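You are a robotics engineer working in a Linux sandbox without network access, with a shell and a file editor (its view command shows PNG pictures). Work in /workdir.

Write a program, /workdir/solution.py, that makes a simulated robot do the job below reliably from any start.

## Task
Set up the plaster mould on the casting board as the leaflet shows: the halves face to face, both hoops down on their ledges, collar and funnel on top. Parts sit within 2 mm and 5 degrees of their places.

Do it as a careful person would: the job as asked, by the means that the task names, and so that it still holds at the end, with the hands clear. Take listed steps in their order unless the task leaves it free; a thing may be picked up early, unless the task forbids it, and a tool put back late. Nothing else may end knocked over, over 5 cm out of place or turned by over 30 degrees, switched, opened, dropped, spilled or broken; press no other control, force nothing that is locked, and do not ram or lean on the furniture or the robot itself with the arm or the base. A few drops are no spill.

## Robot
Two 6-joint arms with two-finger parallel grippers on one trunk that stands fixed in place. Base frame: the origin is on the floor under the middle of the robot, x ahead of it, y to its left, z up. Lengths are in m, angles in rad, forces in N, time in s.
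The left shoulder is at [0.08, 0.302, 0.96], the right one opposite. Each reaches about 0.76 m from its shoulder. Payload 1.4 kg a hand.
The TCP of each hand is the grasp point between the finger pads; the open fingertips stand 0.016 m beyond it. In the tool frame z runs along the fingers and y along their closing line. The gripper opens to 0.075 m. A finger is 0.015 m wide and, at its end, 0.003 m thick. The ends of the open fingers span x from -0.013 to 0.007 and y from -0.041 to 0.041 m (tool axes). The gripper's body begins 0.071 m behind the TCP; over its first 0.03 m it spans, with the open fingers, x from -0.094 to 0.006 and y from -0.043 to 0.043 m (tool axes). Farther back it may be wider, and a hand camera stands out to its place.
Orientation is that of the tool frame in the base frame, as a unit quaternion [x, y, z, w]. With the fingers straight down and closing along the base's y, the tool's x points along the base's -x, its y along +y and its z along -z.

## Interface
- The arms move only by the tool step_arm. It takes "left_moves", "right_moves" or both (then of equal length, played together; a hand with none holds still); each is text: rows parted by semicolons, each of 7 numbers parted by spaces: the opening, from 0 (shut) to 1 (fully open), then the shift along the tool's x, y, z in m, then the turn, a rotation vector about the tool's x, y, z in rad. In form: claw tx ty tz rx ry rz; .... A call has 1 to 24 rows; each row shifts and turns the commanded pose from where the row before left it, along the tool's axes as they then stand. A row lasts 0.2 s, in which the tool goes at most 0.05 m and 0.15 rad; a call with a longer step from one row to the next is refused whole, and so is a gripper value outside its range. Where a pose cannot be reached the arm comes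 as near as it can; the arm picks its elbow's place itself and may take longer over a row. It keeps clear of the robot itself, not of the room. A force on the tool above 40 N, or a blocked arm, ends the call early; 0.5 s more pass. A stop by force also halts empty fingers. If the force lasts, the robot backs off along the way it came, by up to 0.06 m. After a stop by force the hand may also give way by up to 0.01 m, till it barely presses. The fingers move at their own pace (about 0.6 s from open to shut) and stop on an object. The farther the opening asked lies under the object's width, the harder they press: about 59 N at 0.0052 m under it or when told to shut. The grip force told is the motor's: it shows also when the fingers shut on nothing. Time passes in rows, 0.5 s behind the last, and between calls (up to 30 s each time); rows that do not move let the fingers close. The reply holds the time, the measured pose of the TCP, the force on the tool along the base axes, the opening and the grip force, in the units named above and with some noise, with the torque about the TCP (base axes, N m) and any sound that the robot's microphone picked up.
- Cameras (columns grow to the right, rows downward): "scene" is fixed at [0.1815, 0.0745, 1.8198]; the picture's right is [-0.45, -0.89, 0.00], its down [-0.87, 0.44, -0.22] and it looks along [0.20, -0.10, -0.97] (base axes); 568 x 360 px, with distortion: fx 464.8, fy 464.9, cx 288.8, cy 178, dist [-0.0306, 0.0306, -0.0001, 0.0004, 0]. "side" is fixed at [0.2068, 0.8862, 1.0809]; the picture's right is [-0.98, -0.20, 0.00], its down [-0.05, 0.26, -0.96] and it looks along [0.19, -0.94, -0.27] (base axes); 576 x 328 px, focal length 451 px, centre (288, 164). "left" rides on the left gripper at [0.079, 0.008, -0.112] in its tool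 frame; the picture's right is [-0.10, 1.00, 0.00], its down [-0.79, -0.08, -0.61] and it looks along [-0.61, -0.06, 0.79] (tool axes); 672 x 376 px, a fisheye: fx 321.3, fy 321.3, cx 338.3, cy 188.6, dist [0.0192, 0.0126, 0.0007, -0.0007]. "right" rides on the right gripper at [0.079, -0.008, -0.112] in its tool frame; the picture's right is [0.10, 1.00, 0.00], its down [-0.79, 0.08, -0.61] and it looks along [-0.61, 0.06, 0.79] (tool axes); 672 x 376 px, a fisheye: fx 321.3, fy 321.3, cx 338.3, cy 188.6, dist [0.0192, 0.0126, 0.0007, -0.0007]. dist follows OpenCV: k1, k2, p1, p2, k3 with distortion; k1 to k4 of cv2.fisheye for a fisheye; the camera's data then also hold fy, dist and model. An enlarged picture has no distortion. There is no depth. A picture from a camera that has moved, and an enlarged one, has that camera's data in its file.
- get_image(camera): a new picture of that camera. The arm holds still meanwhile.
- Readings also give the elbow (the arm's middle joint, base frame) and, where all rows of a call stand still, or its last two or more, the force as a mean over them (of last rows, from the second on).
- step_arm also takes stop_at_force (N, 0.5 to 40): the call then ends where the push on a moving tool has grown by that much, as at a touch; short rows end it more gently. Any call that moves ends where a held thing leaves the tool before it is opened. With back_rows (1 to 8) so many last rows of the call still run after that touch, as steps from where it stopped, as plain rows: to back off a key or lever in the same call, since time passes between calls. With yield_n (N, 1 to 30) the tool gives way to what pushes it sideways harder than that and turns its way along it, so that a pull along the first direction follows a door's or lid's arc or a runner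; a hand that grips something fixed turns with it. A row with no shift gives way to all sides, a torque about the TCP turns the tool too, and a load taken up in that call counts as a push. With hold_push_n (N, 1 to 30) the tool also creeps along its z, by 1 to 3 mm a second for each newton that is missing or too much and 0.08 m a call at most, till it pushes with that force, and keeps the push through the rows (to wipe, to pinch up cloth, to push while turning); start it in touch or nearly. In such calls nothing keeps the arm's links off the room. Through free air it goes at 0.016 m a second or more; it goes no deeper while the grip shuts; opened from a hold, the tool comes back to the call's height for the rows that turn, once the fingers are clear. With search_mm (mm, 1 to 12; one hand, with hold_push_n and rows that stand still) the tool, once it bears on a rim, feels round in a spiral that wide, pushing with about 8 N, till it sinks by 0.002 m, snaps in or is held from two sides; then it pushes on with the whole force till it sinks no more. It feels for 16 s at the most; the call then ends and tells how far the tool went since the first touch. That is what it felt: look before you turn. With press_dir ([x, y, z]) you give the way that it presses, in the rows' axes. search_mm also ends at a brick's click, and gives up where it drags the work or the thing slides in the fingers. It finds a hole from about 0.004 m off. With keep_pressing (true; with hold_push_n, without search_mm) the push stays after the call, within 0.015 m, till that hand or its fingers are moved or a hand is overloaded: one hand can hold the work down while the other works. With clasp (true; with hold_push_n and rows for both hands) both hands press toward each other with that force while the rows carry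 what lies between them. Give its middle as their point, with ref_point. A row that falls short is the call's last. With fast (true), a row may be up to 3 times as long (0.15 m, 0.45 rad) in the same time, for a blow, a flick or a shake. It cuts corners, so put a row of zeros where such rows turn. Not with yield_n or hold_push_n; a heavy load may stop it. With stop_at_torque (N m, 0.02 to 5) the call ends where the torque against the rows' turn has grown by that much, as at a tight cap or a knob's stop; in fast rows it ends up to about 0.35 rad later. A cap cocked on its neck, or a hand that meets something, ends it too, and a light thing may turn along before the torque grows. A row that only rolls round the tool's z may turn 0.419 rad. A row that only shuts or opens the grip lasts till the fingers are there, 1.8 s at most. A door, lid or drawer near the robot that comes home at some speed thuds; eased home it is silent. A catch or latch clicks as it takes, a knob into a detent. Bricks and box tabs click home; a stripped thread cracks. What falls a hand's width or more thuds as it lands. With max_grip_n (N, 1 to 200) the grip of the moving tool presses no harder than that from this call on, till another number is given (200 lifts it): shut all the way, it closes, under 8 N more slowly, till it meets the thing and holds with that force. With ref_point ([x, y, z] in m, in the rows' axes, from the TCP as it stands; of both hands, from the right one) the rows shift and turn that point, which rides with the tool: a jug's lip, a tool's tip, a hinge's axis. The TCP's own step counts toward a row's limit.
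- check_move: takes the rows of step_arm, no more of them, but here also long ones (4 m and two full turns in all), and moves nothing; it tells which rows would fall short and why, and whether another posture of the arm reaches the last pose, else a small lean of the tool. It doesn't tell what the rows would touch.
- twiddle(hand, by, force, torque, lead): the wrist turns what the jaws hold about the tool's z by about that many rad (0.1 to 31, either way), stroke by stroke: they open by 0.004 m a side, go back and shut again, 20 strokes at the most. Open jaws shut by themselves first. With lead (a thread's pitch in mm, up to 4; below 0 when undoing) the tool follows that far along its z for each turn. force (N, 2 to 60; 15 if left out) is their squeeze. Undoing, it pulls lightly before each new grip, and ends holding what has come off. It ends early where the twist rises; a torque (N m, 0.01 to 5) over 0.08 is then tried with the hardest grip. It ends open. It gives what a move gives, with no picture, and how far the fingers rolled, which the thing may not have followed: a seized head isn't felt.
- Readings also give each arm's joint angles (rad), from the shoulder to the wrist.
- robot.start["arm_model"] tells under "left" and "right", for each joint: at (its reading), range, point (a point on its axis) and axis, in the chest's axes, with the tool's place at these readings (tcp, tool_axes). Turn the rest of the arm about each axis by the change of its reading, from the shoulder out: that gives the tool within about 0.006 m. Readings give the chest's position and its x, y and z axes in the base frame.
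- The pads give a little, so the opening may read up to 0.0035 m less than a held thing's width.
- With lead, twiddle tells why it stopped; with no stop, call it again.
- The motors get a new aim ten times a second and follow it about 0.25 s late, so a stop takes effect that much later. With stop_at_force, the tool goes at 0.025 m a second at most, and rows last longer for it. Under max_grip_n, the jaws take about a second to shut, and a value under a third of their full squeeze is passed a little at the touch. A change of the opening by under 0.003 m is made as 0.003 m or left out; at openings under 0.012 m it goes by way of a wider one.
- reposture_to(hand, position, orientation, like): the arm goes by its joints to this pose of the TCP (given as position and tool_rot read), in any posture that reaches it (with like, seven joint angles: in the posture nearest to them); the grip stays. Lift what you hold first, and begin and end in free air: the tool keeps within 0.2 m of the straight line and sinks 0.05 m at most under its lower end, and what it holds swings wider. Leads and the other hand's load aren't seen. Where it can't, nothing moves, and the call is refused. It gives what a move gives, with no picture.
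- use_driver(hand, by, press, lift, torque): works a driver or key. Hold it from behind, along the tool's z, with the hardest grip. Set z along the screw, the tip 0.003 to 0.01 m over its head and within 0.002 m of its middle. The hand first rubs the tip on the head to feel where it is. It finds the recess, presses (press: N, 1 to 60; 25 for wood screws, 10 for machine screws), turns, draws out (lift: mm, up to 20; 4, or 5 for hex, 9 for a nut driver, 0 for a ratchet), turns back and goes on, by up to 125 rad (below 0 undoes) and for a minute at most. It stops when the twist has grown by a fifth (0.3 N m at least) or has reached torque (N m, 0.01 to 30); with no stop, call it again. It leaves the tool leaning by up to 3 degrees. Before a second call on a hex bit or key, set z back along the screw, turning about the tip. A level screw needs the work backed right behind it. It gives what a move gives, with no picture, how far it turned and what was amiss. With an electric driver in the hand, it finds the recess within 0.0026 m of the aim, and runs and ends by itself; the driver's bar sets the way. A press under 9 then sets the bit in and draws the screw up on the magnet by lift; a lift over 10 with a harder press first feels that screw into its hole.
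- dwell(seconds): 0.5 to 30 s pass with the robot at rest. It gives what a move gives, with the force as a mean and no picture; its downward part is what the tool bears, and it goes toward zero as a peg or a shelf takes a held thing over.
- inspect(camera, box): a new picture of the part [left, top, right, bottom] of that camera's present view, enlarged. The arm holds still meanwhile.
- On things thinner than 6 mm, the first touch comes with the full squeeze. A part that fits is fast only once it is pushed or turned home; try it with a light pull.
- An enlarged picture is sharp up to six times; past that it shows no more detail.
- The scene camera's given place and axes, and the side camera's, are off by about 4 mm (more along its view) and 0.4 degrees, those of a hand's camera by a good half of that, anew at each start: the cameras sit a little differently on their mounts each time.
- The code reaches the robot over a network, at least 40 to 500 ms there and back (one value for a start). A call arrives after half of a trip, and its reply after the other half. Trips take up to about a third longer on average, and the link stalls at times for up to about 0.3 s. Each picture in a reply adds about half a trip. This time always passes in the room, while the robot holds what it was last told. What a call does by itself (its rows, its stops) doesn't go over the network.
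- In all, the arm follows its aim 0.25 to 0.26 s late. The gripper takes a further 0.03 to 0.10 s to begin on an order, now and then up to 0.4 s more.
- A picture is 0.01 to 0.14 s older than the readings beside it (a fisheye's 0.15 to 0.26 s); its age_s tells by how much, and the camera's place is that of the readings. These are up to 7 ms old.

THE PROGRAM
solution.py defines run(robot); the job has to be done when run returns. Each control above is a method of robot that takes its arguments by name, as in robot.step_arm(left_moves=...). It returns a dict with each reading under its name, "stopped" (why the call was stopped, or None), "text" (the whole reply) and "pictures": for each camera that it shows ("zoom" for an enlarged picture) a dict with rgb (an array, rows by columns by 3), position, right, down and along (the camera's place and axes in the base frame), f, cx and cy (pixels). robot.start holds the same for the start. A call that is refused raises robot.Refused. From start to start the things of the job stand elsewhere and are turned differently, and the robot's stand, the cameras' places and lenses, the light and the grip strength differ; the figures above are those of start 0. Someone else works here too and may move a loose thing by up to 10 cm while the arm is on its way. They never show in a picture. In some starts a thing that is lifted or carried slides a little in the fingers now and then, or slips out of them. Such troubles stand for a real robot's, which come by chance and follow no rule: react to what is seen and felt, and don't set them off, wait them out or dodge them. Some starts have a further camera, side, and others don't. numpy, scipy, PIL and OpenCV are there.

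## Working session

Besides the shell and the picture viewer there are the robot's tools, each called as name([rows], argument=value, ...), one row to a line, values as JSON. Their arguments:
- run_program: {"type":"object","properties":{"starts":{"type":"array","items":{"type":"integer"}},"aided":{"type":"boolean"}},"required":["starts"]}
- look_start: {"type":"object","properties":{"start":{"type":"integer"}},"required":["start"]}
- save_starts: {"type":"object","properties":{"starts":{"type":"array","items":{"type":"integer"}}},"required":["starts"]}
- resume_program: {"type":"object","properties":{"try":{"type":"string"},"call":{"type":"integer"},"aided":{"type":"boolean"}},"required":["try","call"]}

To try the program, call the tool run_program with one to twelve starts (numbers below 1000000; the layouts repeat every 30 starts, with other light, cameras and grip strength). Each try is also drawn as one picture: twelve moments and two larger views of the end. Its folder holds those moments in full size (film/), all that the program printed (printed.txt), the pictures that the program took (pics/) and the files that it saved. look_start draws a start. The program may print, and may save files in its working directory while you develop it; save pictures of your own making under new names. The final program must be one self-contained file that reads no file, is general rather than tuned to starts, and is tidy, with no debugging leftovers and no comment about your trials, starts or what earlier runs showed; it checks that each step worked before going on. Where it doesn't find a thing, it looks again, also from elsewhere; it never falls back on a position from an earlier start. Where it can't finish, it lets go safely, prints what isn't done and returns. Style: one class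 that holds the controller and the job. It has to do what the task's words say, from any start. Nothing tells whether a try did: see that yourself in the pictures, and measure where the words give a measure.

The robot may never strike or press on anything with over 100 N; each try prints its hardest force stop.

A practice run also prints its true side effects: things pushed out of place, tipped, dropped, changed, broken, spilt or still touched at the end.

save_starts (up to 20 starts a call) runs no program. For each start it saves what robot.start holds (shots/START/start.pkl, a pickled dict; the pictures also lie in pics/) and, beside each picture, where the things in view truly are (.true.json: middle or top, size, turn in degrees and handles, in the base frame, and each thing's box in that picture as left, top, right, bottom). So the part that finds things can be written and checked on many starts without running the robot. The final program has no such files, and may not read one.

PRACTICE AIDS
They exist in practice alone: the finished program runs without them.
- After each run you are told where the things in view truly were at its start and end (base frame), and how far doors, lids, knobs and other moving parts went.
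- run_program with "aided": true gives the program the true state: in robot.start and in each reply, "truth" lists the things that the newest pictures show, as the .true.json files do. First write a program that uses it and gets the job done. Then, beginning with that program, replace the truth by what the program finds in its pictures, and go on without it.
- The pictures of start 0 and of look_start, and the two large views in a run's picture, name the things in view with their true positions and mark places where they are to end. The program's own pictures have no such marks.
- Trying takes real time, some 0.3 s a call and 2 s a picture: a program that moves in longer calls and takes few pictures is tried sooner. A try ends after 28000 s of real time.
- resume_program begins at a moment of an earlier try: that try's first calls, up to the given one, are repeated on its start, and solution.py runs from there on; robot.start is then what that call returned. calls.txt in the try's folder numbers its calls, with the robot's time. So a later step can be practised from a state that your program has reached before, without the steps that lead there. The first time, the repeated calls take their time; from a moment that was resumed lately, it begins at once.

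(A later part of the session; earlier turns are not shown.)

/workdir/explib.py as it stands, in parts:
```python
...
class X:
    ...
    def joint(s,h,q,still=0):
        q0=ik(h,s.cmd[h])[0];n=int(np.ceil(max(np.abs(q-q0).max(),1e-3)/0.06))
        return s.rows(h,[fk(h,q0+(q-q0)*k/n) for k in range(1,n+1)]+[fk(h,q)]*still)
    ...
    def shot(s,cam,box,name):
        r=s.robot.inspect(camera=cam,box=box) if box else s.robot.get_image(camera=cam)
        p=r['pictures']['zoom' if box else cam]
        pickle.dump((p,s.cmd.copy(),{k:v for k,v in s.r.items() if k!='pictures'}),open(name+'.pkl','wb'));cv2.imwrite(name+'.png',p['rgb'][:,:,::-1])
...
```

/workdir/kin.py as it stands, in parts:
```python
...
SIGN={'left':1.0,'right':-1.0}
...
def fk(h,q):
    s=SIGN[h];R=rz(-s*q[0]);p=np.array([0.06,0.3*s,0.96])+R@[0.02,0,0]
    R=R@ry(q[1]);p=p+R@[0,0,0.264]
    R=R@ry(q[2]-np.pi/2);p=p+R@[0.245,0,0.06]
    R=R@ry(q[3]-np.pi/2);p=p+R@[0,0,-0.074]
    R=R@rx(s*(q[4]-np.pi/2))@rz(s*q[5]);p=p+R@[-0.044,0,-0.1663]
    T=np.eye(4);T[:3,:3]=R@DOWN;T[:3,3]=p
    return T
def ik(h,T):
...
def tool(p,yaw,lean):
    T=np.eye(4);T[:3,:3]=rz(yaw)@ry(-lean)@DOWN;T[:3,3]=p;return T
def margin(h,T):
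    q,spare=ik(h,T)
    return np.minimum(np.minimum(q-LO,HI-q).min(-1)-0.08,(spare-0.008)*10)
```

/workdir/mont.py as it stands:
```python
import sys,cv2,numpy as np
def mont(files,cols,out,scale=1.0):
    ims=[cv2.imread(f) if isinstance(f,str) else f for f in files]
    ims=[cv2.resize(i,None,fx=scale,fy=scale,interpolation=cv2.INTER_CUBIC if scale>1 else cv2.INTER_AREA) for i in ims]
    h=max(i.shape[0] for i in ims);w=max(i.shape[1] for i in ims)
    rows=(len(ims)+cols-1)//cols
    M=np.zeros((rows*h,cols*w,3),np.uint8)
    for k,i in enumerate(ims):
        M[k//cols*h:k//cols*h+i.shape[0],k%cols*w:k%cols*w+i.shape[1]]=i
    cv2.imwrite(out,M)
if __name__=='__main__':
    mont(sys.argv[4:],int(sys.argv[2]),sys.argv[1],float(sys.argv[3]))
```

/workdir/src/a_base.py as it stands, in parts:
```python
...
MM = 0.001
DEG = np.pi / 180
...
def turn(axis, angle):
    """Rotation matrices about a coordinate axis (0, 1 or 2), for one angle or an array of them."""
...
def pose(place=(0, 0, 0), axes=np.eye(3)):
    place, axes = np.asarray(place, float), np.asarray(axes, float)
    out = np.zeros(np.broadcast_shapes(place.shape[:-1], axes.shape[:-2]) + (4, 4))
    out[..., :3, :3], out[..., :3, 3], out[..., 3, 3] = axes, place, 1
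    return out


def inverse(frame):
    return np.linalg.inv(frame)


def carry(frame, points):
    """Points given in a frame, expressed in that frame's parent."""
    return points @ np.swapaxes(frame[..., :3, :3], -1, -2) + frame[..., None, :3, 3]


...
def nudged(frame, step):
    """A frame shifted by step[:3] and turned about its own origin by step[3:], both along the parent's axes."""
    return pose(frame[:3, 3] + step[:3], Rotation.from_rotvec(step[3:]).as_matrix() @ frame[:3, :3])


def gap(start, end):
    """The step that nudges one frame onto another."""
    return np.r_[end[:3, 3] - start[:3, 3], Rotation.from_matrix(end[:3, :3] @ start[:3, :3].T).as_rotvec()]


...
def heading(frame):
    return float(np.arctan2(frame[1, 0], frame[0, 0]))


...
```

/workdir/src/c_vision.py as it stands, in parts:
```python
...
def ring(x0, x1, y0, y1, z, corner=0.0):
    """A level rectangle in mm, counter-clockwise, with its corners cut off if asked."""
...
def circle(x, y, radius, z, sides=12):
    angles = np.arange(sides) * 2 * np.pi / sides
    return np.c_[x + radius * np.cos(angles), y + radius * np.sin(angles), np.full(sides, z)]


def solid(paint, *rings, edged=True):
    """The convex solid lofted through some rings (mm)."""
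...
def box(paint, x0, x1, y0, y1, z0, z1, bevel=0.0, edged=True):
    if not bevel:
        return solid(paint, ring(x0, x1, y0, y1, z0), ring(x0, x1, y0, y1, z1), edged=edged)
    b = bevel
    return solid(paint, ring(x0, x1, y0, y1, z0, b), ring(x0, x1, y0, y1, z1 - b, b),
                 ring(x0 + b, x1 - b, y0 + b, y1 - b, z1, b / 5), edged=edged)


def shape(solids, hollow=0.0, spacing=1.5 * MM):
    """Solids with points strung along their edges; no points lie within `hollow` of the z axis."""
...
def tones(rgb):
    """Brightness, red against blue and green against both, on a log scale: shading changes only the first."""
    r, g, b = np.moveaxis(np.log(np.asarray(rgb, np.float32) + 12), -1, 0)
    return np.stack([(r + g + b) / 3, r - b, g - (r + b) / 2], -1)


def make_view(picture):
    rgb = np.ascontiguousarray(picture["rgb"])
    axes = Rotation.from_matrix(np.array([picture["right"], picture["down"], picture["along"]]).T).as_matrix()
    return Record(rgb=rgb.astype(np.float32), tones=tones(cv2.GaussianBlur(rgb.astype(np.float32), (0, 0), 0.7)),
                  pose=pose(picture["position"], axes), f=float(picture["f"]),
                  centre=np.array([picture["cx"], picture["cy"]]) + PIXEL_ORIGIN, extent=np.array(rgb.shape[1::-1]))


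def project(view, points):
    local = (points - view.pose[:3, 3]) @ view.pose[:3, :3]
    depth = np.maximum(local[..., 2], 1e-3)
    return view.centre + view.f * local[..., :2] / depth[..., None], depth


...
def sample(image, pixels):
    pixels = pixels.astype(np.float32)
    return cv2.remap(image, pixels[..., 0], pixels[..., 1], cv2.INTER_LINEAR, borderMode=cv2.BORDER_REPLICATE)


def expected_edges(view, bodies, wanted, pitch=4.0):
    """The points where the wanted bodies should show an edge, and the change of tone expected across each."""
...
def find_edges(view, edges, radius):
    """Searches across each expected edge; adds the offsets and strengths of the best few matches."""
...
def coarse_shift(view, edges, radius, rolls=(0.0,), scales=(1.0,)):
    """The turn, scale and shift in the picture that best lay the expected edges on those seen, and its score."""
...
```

```bash
cd /workdir; sed -i 's/ + PIXEL_ORIGIN/ - 0.5/' src/c_vision.py
cat > src/b_paints.py <<'E'

# ---------------------------------------------------------------- how things look

COLOURS = {"table": (200, 162, 115), "board": (118, 86, 66), "cleat": (190, 150, 100), "plaster": (200, 195, 186),
           "blue": (65, 100, 160), "red": (175, 60, 50), "yellow": (195, 150, 28), "holder": (135, 105, 66),
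           "robot": (55, 53, 51)}
PAINTS = list(COLOURS)
CREASED = [PAINTS.index(name) for name in ("plaster", "blue", "red")]
CREASE_STEP = 0.2
TONE_SPREAD = np.array([0.3, 0.12, 0.07])
E
cat >> src/c_vision.py <<'E'


def levers(view, points, normal, pivot):
    """How far points move across their edges in the picture as their body is nudged about a pivot."""
    local = (points - view.pose[:3, 3]) @ view.pose[:3, :3]
    depth = local[:, 2:]
    push = np.c_[normal, -(normal * local[:, :2]).sum(1, keepdims=True) / depth] * view.f / depth @ view.pose[:3, :3].T
    return np.c_[push, np.cross(points - pivot, push)]


def fit(views, bodies, freedom, eye_freedom, radii, coarse=0, carried=()):
    """Moves bodies and camera so that the bodies' edges lie on those in the views, which share one camera.

    freedom maps a body's index to a 6 x k matrix whose columns are one standard deviation of its likely nudges;
    eye_freedom is that of the camera, with which the carried bodies move. coarse is the radius in pixels of a first
    wide search. The result holds the new poses, the camera's covariance and how well each body matches.
    """
    wanted = list(freedom)
    bases = [eye_freedom] + [freedom[i] for i in wanted]
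    ends = np.cumsum([0] + [b.shape[1] for b in bases])
    state, prior = np.zeros(ends[-1]), [b.pose for b in bodies]
    eye_prior = views[0].pose
    views = [Record(**vars(v)) for v in views]
    bodies = [Record(shape=b.shape, pose=b.pose) for b in bodies]

    def apply():
        eye = nudged(eye_prior, eye_freedom @ state[:ends[1]])
        for view in views:
            view.pose = eye
        for k, i in enumerate(wanted, 1):
            bodies[i].pose = nudged(prior[i], bases[k] @ state[ends[k]:ends[k + 1]])
        for i in carried:
            bodies[i].pose = eye @ inverse(eye_prior) @ (bodies[i].pose if i in freedom else prior[i])

    def attach(edges):
        edges.local = edges.points.copy()
        for i in wanted:
            edges.local[edges.owner == i] = carry(inverse(bodies[i].pose), edges.points[edges.owner == i])

    def linearise(view, edges, normal):
        points, rows = edges.points.copy(), np.zeros((len(normal), len(state)))
        for k, i in enumerate(wanted, 1):
            own = edges.owner == i
            points[own] = carry(bodies[i].pose, edges.local[own])
            rows[own, ends[k]:ends[k + 1]] = levers(view, points[own], normal[own], bodies[i].pose[:3, 3]) @ bases[k]
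            if i not in carried:
                rows[own, :ends[1]] = -levers(view, points[own], normal[own], view.pose[:3, 3]) @ eye_freedom
        return project(view, points)[0], rows

    def solve(rows, misses, weights):
        information = rows.T @ (rows * weights[:, None]) + np.eye(len(state))
        state[:] += np.linalg.solve(information, rows.T @ (weights * misses) - state)
        apply()
        return information

    apply()
    edges = expected_edges(views[0], bodies, wanted) if coarse else None
    if coarse and edges.outline.sum() > 15:
        spread = coarse / 600
        chosen, goal, _ = coarse_shift(views[0], edges, coarse, np.linspace(-spread, spread, 2 * int(spread / 0.03) + 1),
                                       (1.0,) if coarse < 25 else (0.95, 1.0, 1.05))
        edges = Record(points=edges.points[chosen], owner=edges.owner[chosen])
        attach(edges)
        for _ in range(3):
            parts = [linearise(views[0], edges, np.tile(axis, (len(goal), 1))) for axis in np.eye(2)]
            solve(np.r_[parts[0][1], parts[1][1]], (goal - parts[0][0]).T.ravel(), np.full(2 * len(goal), 1 / 900))
    for radius in radii:
        found = []
        for view in views:
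            edges = expected_edges(view, bodies, wanted)
            if len(edges.points):
                find_edges(view, edges, radius)
                attach(edges)
                found.append((view, edges))
        information = np.eye(len(state))
        for slack in np.geomspace(radius * 0.7, max(0.8, radius * 0.2), 6) if found else ():
            terms = []
            for view, edges in found:
                pixels, rows = linearise(view, edges, edges.normal)
                misses = edges.offsets - ((pixels - edges.pixels) * edges.normal).sum(1)[:, None]
                belief = edges.strengths / (1 + (misses / slack) ** 2) ** 2
                pick = (np.arange(len(belief)), belief.argmax(1))
                edges.miss, edges.strength = misses[pick], edges.strengths[pick]
                terms.append((rows, edges.miss, belief[pick] * np.where(edges.outline, 1, 0.4) / (2 + slack ** 2)))
            information = solve(*map(np.concatenate, zip(*terms)))
    covariance = np.linalg.inv(information)
    spreads = [b @ covariance[ends[k]:ends[k + 1], ends[k]:ends[k + 1]] @ b.T for k, b in enumerate(bases)]
    result = Record(eye=views[0].pose, eye_covariance=spreads[0], found=found, bodies={})
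    for k, i in enumerate(wanted, 1):
        matched = np.concatenate([np.zeros(0, bool)] + [((np.abs(e.miss) < 1.3) & (e.strength > 0))[(e.owner == i) & e.outline]
                                                        for _, e in found])
        result.bodies[i] = Record(pose=bodies[i].pose, covariance=spreads[k], count=len(matched),
                                  support=float(matched.sum() / (len(matched) + 3)))
    return result


PAINT_TONES = tones(list(COLOURS.values()))
E
cat > dev.py <<'E'
import numpy as np,cv2,pickle,glob,sys,time
np.set_printoptions(suppress=True,linewidth=200,precision=2)
def load(*names):
    g={}
    for n in names: exec(compile(open('/workdir/src/'+n).read(),n,'exec'),g)
    return g
def overlay(view,edges,project,scale=1):
    im=np.ascontiguousarray(view.rgb[:,:,::-1].astype(np.uint8))
    if scale!=1: im=cv2.resize(im,None,fx=scale,fy=scale,interpolation=cv2.INTER_CUBIC)
    for u,m,s,o in zip(edges.pixels,edges.miss,edges.strength,edges.outline):
        ok=abs(m)<1.3 and s>0
        c=((0,200,0) if o else (255,120,0)) if ok else ((0,0,255) if o else (255,0,255))
        cv2.circle(im,tuple(np.round(((u+.5)*scale-.5)*8).astype(int)),9,c,-1,cv2.LINE_AA,3)
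    return im
E
cat > cal_geo.py <<'E'
from dev import *
from mont import mont
globals().update(load('a_base.py','b_paints.py','c_vision.py'))
def board(p):
    s=[box('board',-75,75,-60,60,p['z0'],p['zt'],p['bev'])]
    for sx in (1,-1):
        for sy in (1,-1):
            X=lambda a,b:sorted((sx*a,sx*b));Y=lambda a,b:sorted((sy*a,sy*b))
            s.append(box('cleat',*X(p['ix'],p['ix']+p['w']),*Y(p['ly'],p['iy']+p['w']),p['zt']-1,p['ct'],p['cb']))
            s.append(box('cleat',*X(p['lx'],p['ix']+p['w']),*Y(p['iy'],p['iy']+p['w']),p['zt']-1,p['ct'],p['cb']))
    return s,0
def half(p):
    r=lambda w,z:ring(-24,24-w,-29+w,29-w,z)
    a,b=p['a'],p['b']
    return [solid('plaster',r(0,0),r(0,p['z1'])),solid('plaster',r(a,p['z1']),r(a,p['z2']-p['c']),r(a+p['c'],p['z2'])),
            solid('plaster',r(b,p['z2']),r(b,p['z3']-p['c']),r(b+p['c'],p['z3'])),
            solid('plaster',circle(p['kx'],0,5,p['z3']),circle(p['kx'],0,4.6,p['z3']+2),circle(p['kx'],0,2.6,p['z3']+6))],0
def hoop(c):
    def f(p):
        x,y,w,h=p['x'],p['y'],p['w'],p['h']
        return [box(c,-x,x,y-w,y,0,h),box(c,-x,x,-y,w-y,0,h),box(c,x-w,x,-y,y,0,h),box(c,-x,w-x,-y,y,0,h)],0
    return f
def slab(p): return [box('plaster',-p['x'],p['x'],-p['y'],p['y'],0,p['h'])],0
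def funnel(p):
    c=lambda r,z:circle(0,0,r,z,32)
    return [solid('yellow',c(p['r0'],21),c(p['r'],p['z1']),c(p['r'],p['z2'])),box('holder',-30,30,-30,30,0,p['hh'])],0
MODELS={'board':(board,dict(z0=1,zt=21,bev=1.2,ix=49,iy=30,w=8,lx=27,ly=12,ct=26,cb=.6),[(.44,.13,-90)]),
 'half':(half,dict(z1=16,z2=52,z3=80,a=3,b=6,c=1.5,kx=2),[(.555,.213,57),(.556,-.019,-53)]),
 'blue':(hoop('blue'),dict(x=48.5,y=29.5,w=2.5,h=14),[(.308,.292,-67)]),'red':(hoop('red'),dict(x=45.5,y=26.5,w=2.5,h=14),[(.565,.352,-82)]),
 'foot':(slab,dict(x=48,y=29,h=20),[(.302,.095,-19)]),'collar':(slab,dict(x=42,y=23,h=20),[(.427,-.03,154)]),
 'funnel':(funnel,dict(r0=12,r=26,z1=45,z2=55,hh=21),[(.299,-.016,-105)])}
def world():
    B=[];N=[]
    for n,(f,p,L) in MODELS.items():
        for x,y,a in L: B.append(Record(shape=shape(*f(p)),pose=pose([x,y,.75],turn(2,a*DEG))));N.append(n)
    return B,N
def pictures():
    import json
    out=[]
    for f in sorted(glob.glob('runs/004_start0/pics/00[6-9]_zoom.png')+glob.glob('runs/004_start0/pics/01*_zoom.png')):
        p=json.load(open(f[:-3]+'json'));p['rgb']=cv2.imread(f)[:,:,::-1];out.append((f,p,False))
    for f in sorted(glob.glob('runs/008_start0/s_*.pkl')): out.append((f,pickle.load(open(f,'rb'))[0],False))
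    for f in sorted(glob.glob('runs/007_start0/c*.pkl')): out.append((f,pickle.load(open(f,'rb'))[0],True))
    return out
def fingers(T,opening=37.5):
    s=[]
    for k in (1,-1):
        Y=lambda a,b:sorted((k*a,k*b))
        s.append(solid('robot',ring(-96,9,*Y(opening-2,opening+22),-75),ring(-16,9,*Y(opening-2,opening+6),19)))
    s.append(box('robot',-96,10,-70,70,-110,-68))
    return Record(shape=shape(s),pose=T)
MOUNT=pose([0.079,0.008,-0.112],Rotation.from_matrix(np.array([[-0.0998,0.995,0],[-0.787,-0.079,-0.612],[-0.609,-0.061,0.791]]).T).as_matrix())
def fit_all():
    res=[]
    for f,p,hand in pictures():
        v=make_view(p);B,N=world();n=len(B)
        if hand: B.append(fingers(v.pose@inverse(MOUNT)))
        fr={i:np.diag([.7*MM,.7*MM,0,0,0,.5*DEG]) for i in range(n)}
        t=time.time()
        r=fit([v],B,fr,np.diag([8*MM]*3+[(3 if hand else .5)*DEG]*3),[9,5,3],coarse=70 if hand else 40,carried=[n] if hand else [])
        res.append((f,r,B,N,hand,v,time.time()-t))
    return res
if __name__=='__main__':
    ims=[]
    for f,r,B,N,hand,v,t in fit_all():
        g=gap(v.pose,r.eye)
        print(f[-16:],'%.2f'%t,g[:3]*1e3,g[3:]/DEG,' '.join('%s %.2f/%d'%(N[i],b.support,b.count) for i,b in r.bodies.items() if b.count>20))
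        ims.append(overlay(*r.found[0],project))
    mont(ims[:12],3,'/tmp/a.png');mont([ims[i] for i in (13,16,18,19,22,24)],3,'/tmp/b.png')
E
python3 cal_geo.py
```

```text
ics/006_zoom.png 0.09 [-2.94  0.29  6.96] [ 0.01  0.37 -0.17] board 0.81/120 half 0.91/106 collar 0.97/86
ics/007_zoom.png 0.09 [-2.38 -0.91 11.41] [ 0.04  0.42 -0.12] board 0.88/90 foot 0.97/102 funnel 0.56/120
ics/008_zoom.png 0.10 [-1.15  0.49  2.59] [-0.02  0.39 -0.21] board 0.80/279 half 0.87/107 red 0.92/34 foot 0.94/45 collar 0.91/40
ics/009_zoom.png 0.12 [-4.93  1.49  4.56] [0.44 0.01 0.28] board 0.57/272 half 0.78/117 half 0.71/124 collar 0.94/63
ics/010_zoom.png 0.13 [-3.54  3.63  1.49] [0.2  0.12 0.26] board 0.53/341 foot 0.49/217 collar 0.97/173 funnel 0.79/235
ics/011_zoom.png 0.11 [-3.79  3.68  3.3 ] [ 0.39 -0.19  0.01] half 0.96/65 red 0.88/360
ics/012_zoom.png 0.08 [1.88 4.04 3.68] [ 0.3   0.08 -0.25] board 0.89/52 blue 0.93/400
art0/s_cleat.pkl 0.12 [-7.1   5.48 10.74] [ 0.8  -0.32  0.18] board 0.57/544 half 0.43/39 collar 0.85/36
tart0/s_foot.pkl 0.10 [-3.58  1.32  2.85] [ 0.34 -0.01  0.22] board 0.75/93 foot 0.48/218 collar 0.58/50 funnel 0.70/156
rt0/s_funnel.pkl 0.11 [-2.5   0.83  2.89] [ 0.36 -0.02  0.15] board 0.54/38 foot 0.90/105 collar 0.75/60 funnel 0.71/234
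0/s_half_bot.pkl 0.09 [-3.46 -0.18  4.55] [0.42 0.15 0.28] board 0.93/78 half 0.87/171
0/s_half_top.pkl 0.09 [-1.58  0.56  3.26] [0.4  0.01 0.11] board 0.87/42 half 0.69/150 half 0.85/68
art0/s_halfb.pkl 0.10 [-3.24 -0.68  2.13] [ 0.36 -0.06  0.23] board 0.20/113 half 0.69/45 half 0.74/243 collar 0.62/52
t0/c00_board.pkl 0.15 [-10.05  -3.36  -0.34] [ 1.34 -0.93  3.21] board 0.52/470 half 0.96/70 foot 0.88/23 collar 0.93/57
t0/c01_board.pkl 0.15 [-6.49 -7.39  3.42] [ 1.25 -0.51  3.15] board 0.74/384 half 0.82/30 half 0.70/79 foot 0.97/93
t0/c02_board.pkl 0.13 [ 3.26 -2.19 -4.31] [ 1.07 -0.94  2.72] board 0.61/412 half 0.71/79 foot 0.91/32
rt0/c03_foot.pkl 0.13 [-0.68 -6.46 -5.47] [ 1.4  -1.44  2.94] board 0.64/126 foot 0.97/204 collar 0.88/23 funnel 0.89/50
rt0/c04_foot.pkl 0.12 [-7.29 -1.89  0.55] [ 0.78 -0.16  2.89] board 0.89/58 foot 0.96/180 collar 0.91/31 funnel 0.78/222
rt0/c05_half.pkl 0.13 [-2.92 -9.4  -0.4 ] [ 0.19 -0.56  3.11] board 0.59/162 half 0.66/233 red 0.95/194
rt0/c06_half.pkl 0.11 [ 5.1  -1.52 -4.69] [ 1.06 -1.43  2.88] board 0.48/150 half 0.90/247 red 0.91/91
rt0/c07_half.pkl 0.14 [-7.79 -8.51  0.71] [ 1.44 -0.05  2.93] board 0.74/96 half 0.85/234 half 0.81/39 red 0.76/126
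t0/c08_halfb.pkl 0.12 [-3.14 -9.04 -0.18] [0.87 0.08 3.13] board 0.91/29 half 0.67/236 collar 0.96/82
rt0/c09_blue.pkl 0.10 [-5.61 -4.98  0.8 ] [ 0.95 -0.31  2.28] board 0.61/28 blue 0.86/430
rt0/c10_blue.pkl 0.09 [ 3.58 -4.78 -0.6 ] [ 1.25 -0.34  2.42] blue 0.92/315
art0/c11_red.pkl 0.10 [ 1.37 -6.72  0.76] [-0.02 -0.15  2.66] red 0.90/321
art0/c12_red.pkl 0.13 [-7.71 -9.09  0.26] [ 1.17 -0.45  2.96] half 0.73/41 red 0.89/375
0/c13_collar.pkl 0.12 [-6.9  -5.05 -0.22] [ 0.83 -0.42  2.84] board 0.62/34 half 0.79/130 red 0.92/282
0/c14_collar.pkl 0.13 [-10.4   -2.67   0.88] [ 1.42 -0.39  3.12] board 0.69/49 half 0.90/190 red 0.96/230
0/c15_funnel.pkl 0.14 [-7.38 -5.37  1.5 ] [1.12 1.09 2.66] board 0.69/236 half 0.86/32 half 0.64/41 blue 0.94/123 red 0.94/126 collar 0.54/34
```

View /tmp/a.png

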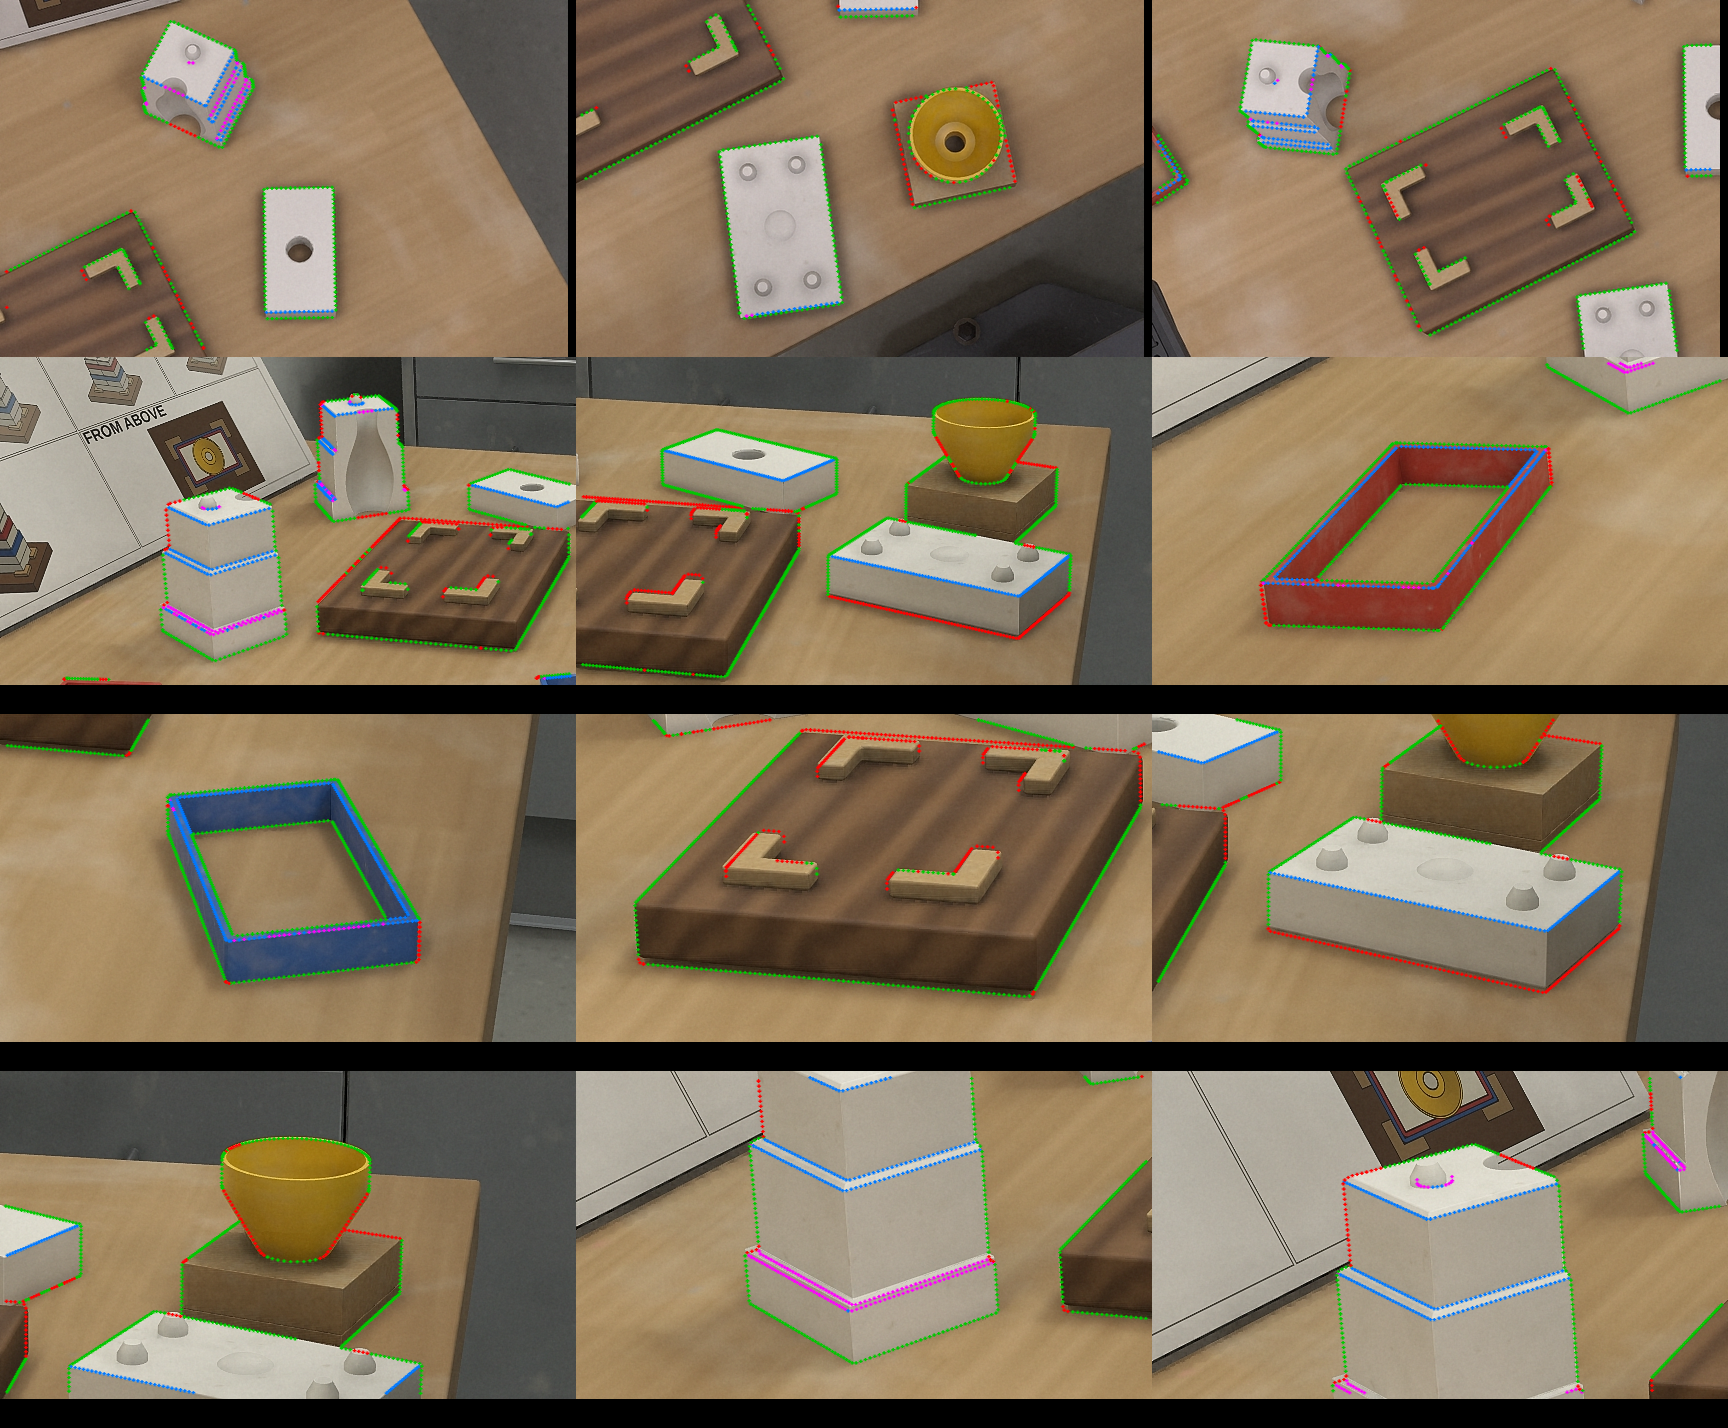

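```bash
cd /workdir; cat > cal_ba.py <<'E'
from cal_geo import *
import cal_geo
free=[('board',k) for k in ('z0','zt','ix','iy','w','lx','ly','ct','bev','cb')]+[('half',k) for k in ('z1','z2','z3','a','b','c','kx')]+[(c,k) for c in ('blue','red') for k in 'xywh']+[(c,k) for c in ('foot','collar') for k in 'xyh']+[('funnel',k) for k in ('r0','r','z1','z2','hh')]
E=lambda n,p:np.concatenate([s.edges for s in MODELS[n][0](p)[0]])
pics=pictures();views=[make_view(p) for f,p,h in pics]
res=fit_all();B,N=world()
for v,r in zip(views,res): v.pose=r[1].eye
for it in range(12):
    G=len(free);n=G+3*len(B)+6*len(views);H=np.zeros((n,n));g=np.zeros(n);stats=[]
    dE={}
    for j,(m,k) in enumerate(free):
        p=dict(MODELS[m][1]);e0=E(m,p);p[k]+=0.01;dE[j]=(E(m,p)-e0)/0.01
    slack=max(0.9,5*0.7**it)
    for vi,(v,(f,p,hand)) in enumerate(zip(views,pics)):
        BB=B+([fingers(v.pose@inverse(MOUNT))] if hand else [])
        e=expected_edges(v,BB,range(len(B)));find_edges(v,e,8)
        bel=e.strengths/(1+(e.offsets/slack)**2)**2;pk=(np.arange(len(bel)),bel.argmax(1));miss=e.offsets[pk];w=bel[pk]*np.where(e.outline,1,.5)
        J=np.zeros((len(miss),n));o=G+3*len(B)+6*vi
        L=levers(v,e.points,e.normal,v.pose[:3,3]);J[:,o:o+6]=-L*[MM,MM,MM,DEG,DEG,DEG]
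        for i,b in enumerate(B):
            own=np.flatnonzero(e.owner==i)
            if not len(own): continue
            Lb=levers(v,e.points[own],e.normal[own],b.pose[:3,3]);J[own,G+3*i:G+3*i+3]=Lb[:,[0,1,5]]*[MM,MM,DEG]
            loc=carry(inverse(b.pose),e.points[own]);ed=E(N[i],MODELS[N[i]][1]);d=ed[:,1]-ed[:,0]
            t=np.clip(((loc[:,None]-ed[:,0])*d).sum(2)/((d*d).sum(1)+1e-18),0,1);k=np.linalg.norm(ed[:,0]+t[...,None]*d-loc[:,None],axis=2).argmin(1);t=t[np.arange(len(k)),k][:,None]
            for j,(m,_) in enumerate(free):
                if m==N[i]: J[own,j]=(((dE[j][k,0]*(1-t)+dE[j][k,1]*t)@b.pose[:3,:3].T)*Lb[:,:3]).sum(1)
        H+=J.T@(J*w[:,None]);g+=J.T@(w*miss);stats.append(np.c_[miss,e.strengths[pk],e.outline])
        e.miss,e.strength=miss,e.strengths[pk];v.e=e
    x=np.linalg.solve(H+np.eye(n)*2,g)
    for j,(m,k) in enumerate(free): MODELS[m][1][k]+=x[j]
    for i,b in enumerate(B):
        b.pose=nudged(b.pose,np.array([x[G+3*i]*MM,x[G+3*i+1]*MM,0,0,0,x[G+3*i+2]*DEG]));b.shape=shape(*MODELS[N[i]][0](MODELS[N[i]][1]))
    for vi,v in enumerate(views): o=G+3*len(B)+6*vi;v.pose=nudged(v.pose,x[o:o+6]*[MM,MM,MM,DEG,DEG,DEG])
    s=np.concatenate(stats);s=s[(s[:,1]>0)&(s[:,2]>0)];print(it,np.median(abs(s[:,0])),(abs(s[:,0])<1.3).mean())
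for m in MODELS: print(m,{k:round(float(v),2) for k,v in MODELS[m][1].items()})
for n,b in zip(N,B): print(n,b.pose[:2,3]*1e3,heading(b.pose)/DEG)
# colours
C={}
for v in views:
    e=v.e;ok=(abs(e.miss)<1)&e.outline&(e.strength>0)
    for side,sg in ((0,-1),(1,1)):
        c=sample(v.rgb,(e.pixels+sg*3*e.normal)[:,None])[:,0]
        for p in set(e.paints[ok,side]): C.setdefault(PAINTS[p],[]).append(c[ok&(e.paints[:,side]==p)])
for k,c in C.items():
    c=np.concatenate(c);print(k,np.median(c,0),np.median(tones(c),0),tones(c).std(0))
ims=[overlay(v,v.e,project) for v in views]
mont([ims[i] for i in (13,14,17,18,19,22)],3,'/tmp/b.png')
E
python3 cal_ba.py
```

```text
0 0.8172338008880615 0.694710984877562
1 0.28147363662719727 0.9261608154020385
2 0.245918869972229 0.9395861652318381
3 0.22144567966461182 0.9395886889460154
4 0.20360064506530762 0.9394877993503059
5 0.1886899471282959 0.9385760469137658
6 0.17718029022216797 0.9363105618318296
7 0.17179346084594727 0.9331514324693042
8 0.168778657913208 0.9319733050204763
9 0.1664116382598877 0.9309978768577495
10 0.16291308403015137 0.9331159475240768
11 0.16054964065551758 0.9327367862288618
board {'z0': 2.01, 'zt': 19.2, 'bev': 0.72, 'ix': 49.39, 'iy': 30.31, 'w': 8.67, 'lx': 30.57, 'ly': 12.43, 'ct': 25.54, 'cb': 0.58}
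half {'z1': 17.29, 'z2': 51.67, 'z3': 79.71, 'a': 3.08, 'b': 6.09, 'c': 1.65, 'kx': 4.04}
blue {'x': 48.25, 'y': 29.52, 'w': 2.8, 'h': 13.75}
red {'x': 45.4, 'y': 26.51, 'w': 2.89, 'h': 13.56}
foot {'x': 48.15, 'y': 29.0, 'h': 18.7}
collar {'x': 42.01, 'y': 23.03, 'h': 19.18}
funnel {'r0': 13.24, 'r': 25.92, 'z1': 43.08, 'z2': 54.68, 'hh': 20.58}
board [440.24 131.24] -89.92509001755253
half [555.63 214.66] 57.3535382714944
half [556.2  -18.16] -52.46022450509709
blue [307.6  293.06] -66.6213707470034
red [565.14 353.44] -82.13489232353717
foot [301.67  95.61] -18.53627707632795
collar [426.96 -29.84] 154.10276127390742
funnel [298.81 -13.79] -105.10738750918134
table [158.01 130.19  92.61] [4.92 0.48 0.06] [0.25 0.08 0.02]
board [103.62  78.85  58.81] [4.51 0.52 0.02] [0.3  0.07 0.02]
cleat [196.73 168.46 123.44] [5.15 0.43 0.07] [0.15 0.04 0.02]
plaster [193.   182.39 164.75] [5.26 0.14 0.02] [0.22 0.06 0.01]
yellow [132.11  99.82  25.54] [4.46 1.29 0.38] [0.27 0.25 0.1 ]
holder [88.55 71.   47.15] [4.37 0.53 0.07] [0.23 0.06 0.02]
red [179.15  80.85  65.5 ] [ 4.71  0.91 -0.28] [0.24 0.14 0.05]
blue [ 78.31  98.22 141.22] [ 4.74 -0.58 -0.04] [0.23 0.19 0.02]
```

View /tmp/b.png

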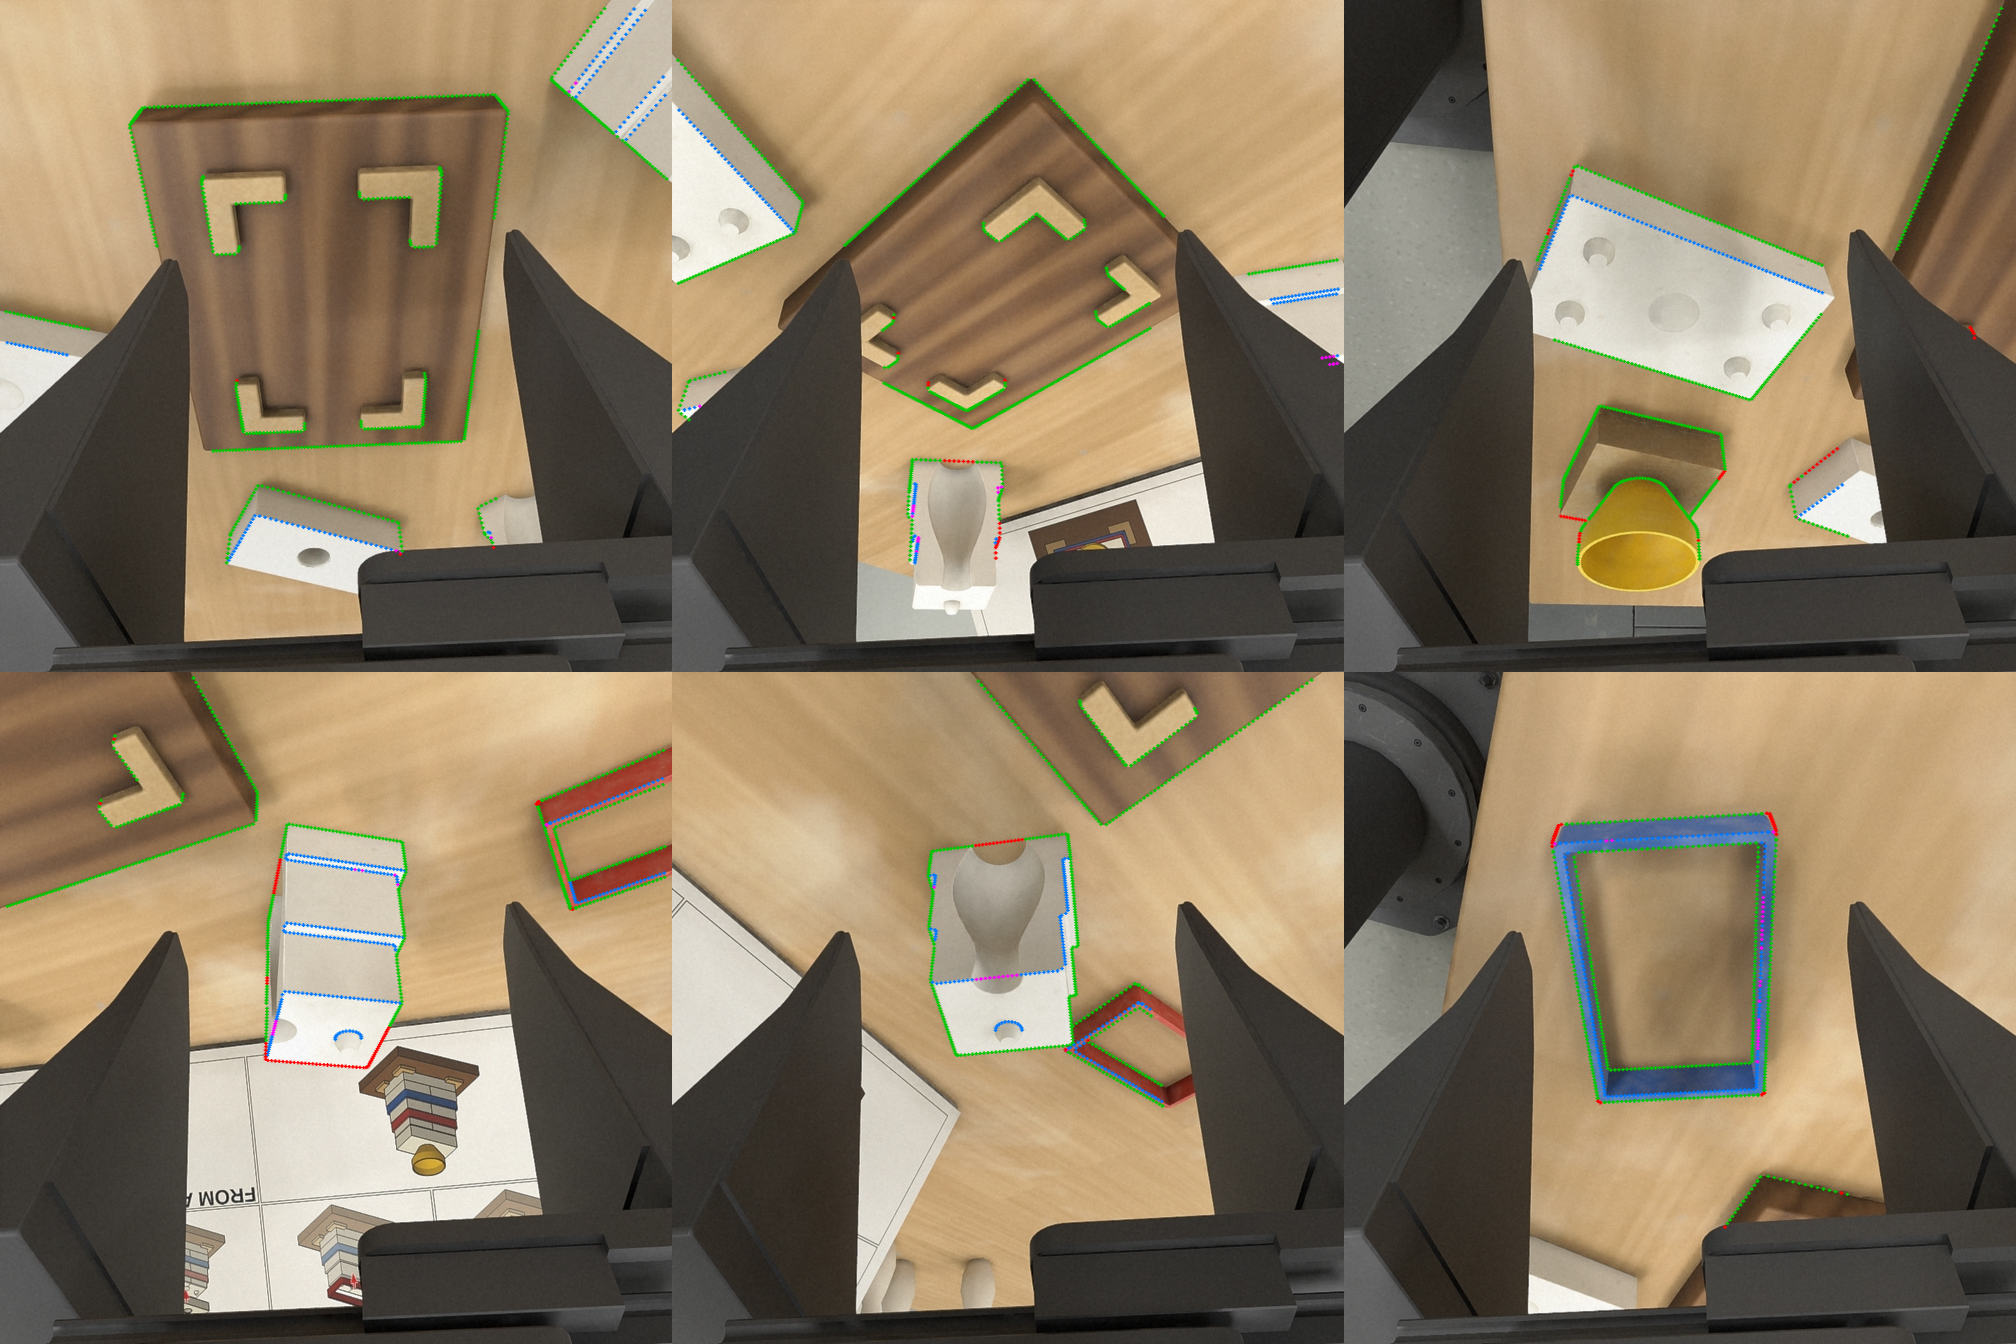

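```bash
cd /workdir; python3 - <<'E'
s=open('cal_geo.py').read()
s=s.replace("return [solid('plaster',r(0,0),r(0,p['z1']))","return [solid('plaster',r(0,p['zb']),r(0,p['z1']))")
s=s.replace("-p['y'],p['y'],0,p['h'])],0","-p['y'],p['y'],p['zb'],p['h'])],0")
s=s.replace("dict(z0=1,zt=21,bev=1.2,ix=49,iy=30,w=8,lx=27,ly=12,ct=26,cb=.6)","dict(z0=2,zt=20,bev=1.2,ix=49.4,iy=30.3,w=8.7,lx=30.6,ly=12.4,ct=26,cb=.6)")
s=s.replace("dict(z1=16,z2=52,z3=80,a=3,b=6,c=1.5,kx=2)","dict(z1=18,z2=52,z3=80,a=3,b=6,c=1.5,kx=4,zb=0)").replace("y=29,h=20)","y=29,h=20,zb=1)").replace("y=23,h=20)","y=23,h=20,zb=1)").replace("w=2.5","w=2.8").replace("r0=12,r=26,z1=45","r0=13.2,r=26,z1=43")
open('cal_geo.py','w').write(s)
s=open('cal_ba.py').read()
s=s.replace("'ly','ct','bev'","'ly','bev'").replace("('z1','z2','z3','a'","('z1','z2','zb','a'").replace("for k in 'xyh']","for k in ('x','y','zb')]").replace("range(12)","range(20)").replace(";print(it,",";it%5==4 and print(it,")
open('cal_ba.py','w').write(s)
E
python3 cal_ba.py | head -11
cat kin.py explib.py > solution.py; cat >> solution.py <<'E'
def run(robot):
    np.set_printoptions(suppress=True,linewidth=200)
    x=X(robot)
    truth={}
    for t in robot.start['truth']: truth.setdefault(t['name'],t)
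    B=np.array(truth['casting board']['centre'])
    park=np.array([-0.9,0.0,1.45,1.45,1.57,0])
    rng=np.random.default_rng(1)
    for h in SIGN: x.joint(h,park)
    x.shot('scene',[0,0,568,360],'scene')
    k=0
    for h in SIGN:
        n=0
        for tries in range(20000):
            T=tool([0,0,0],rng.uniform(-2.6,2.6),rng.uniform(-.5,.9));v=T[:3,:3]@np.array([-.61,0,.79])
            T[:3,3]=B+np.r_[rng.uniform(-.05,.05,2),0]-rng.uniform(.1,.2)*v
            cam=T[:3,3]+T[:3,:3]@[.09,0,-.125]
            if margin(h,T)<0 or T[2,3]<0.875 or cam[2]<0.89 or T[0,3]>0.52 or T[0,3]<0.25 or cam[0]>0.55: continue
            q0=ik(h,x.cmd[h])[0];q1=ik(h,T)[0];path=[fk(h,q0+(q1-q0)*s) for s in np.linspace(0,1,12)]
            if min(p[2,3] for p in path)<0.87 or (n and max(p[0,3] for p in path)>0.55): continue
            x.joint(h,q1,still=2);x.shot(h,[150,0,526,376],'v%03d_%s'%(k,h));k+=1;n+=1
            if n%3==0:
                x.joint(h,q1+rng.choice([-1,1],6)*0.03,still=2);x.shot(h,[150,0,526,376],'v%03d_%s'%(k,h));k+=1
            if n==12: break
        x.joint(h,park)
    x.shot('scene',[0,0,568,360],'scene2')
E
```

```text
4 0.15273892879486084 0.9529090080510405
9 0.13078153133392334 0.9502884031572556
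14 0.12991750240325928 0.9506678809957498
19 0.12908172607421875 0.9504860267314702
board {'z0': 2.87, 'zt': 19.9, 'bev': 0.88, 'ix': 49.32, 'iy': 30.29, 'w': 8.64, 'lx': 30.53, 'ly': 12.46, 'ct': 26.0, 'cb': 0.33}
half {'z1': 17.64, 'z2': 51.99, 'z3': 80.0, 'a': 3.09, 'b': 6.11, 'c': 1.63, 'kx': 4.05, 'zb': 0.36}
blue {'x': 48.52, 'y': 29.64, 'w': 2.82, 'h': 13.8}
red {'x': 45.47, 'y': 26.5, 'w': 2.89, 'h': 13.6}
foot {'x': 48.08, 'y': 29.0, 'h': 20.0, 'zb': 1.84}
collar {'x': 41.94, 'y': 22.99, 'h': 20.0, 'zb': 0.71}
funnel {'r0': 12.84, 'r': 25.62, 'z1': 42.54, 'z2': 54.9, 'hh': 20.81}
```

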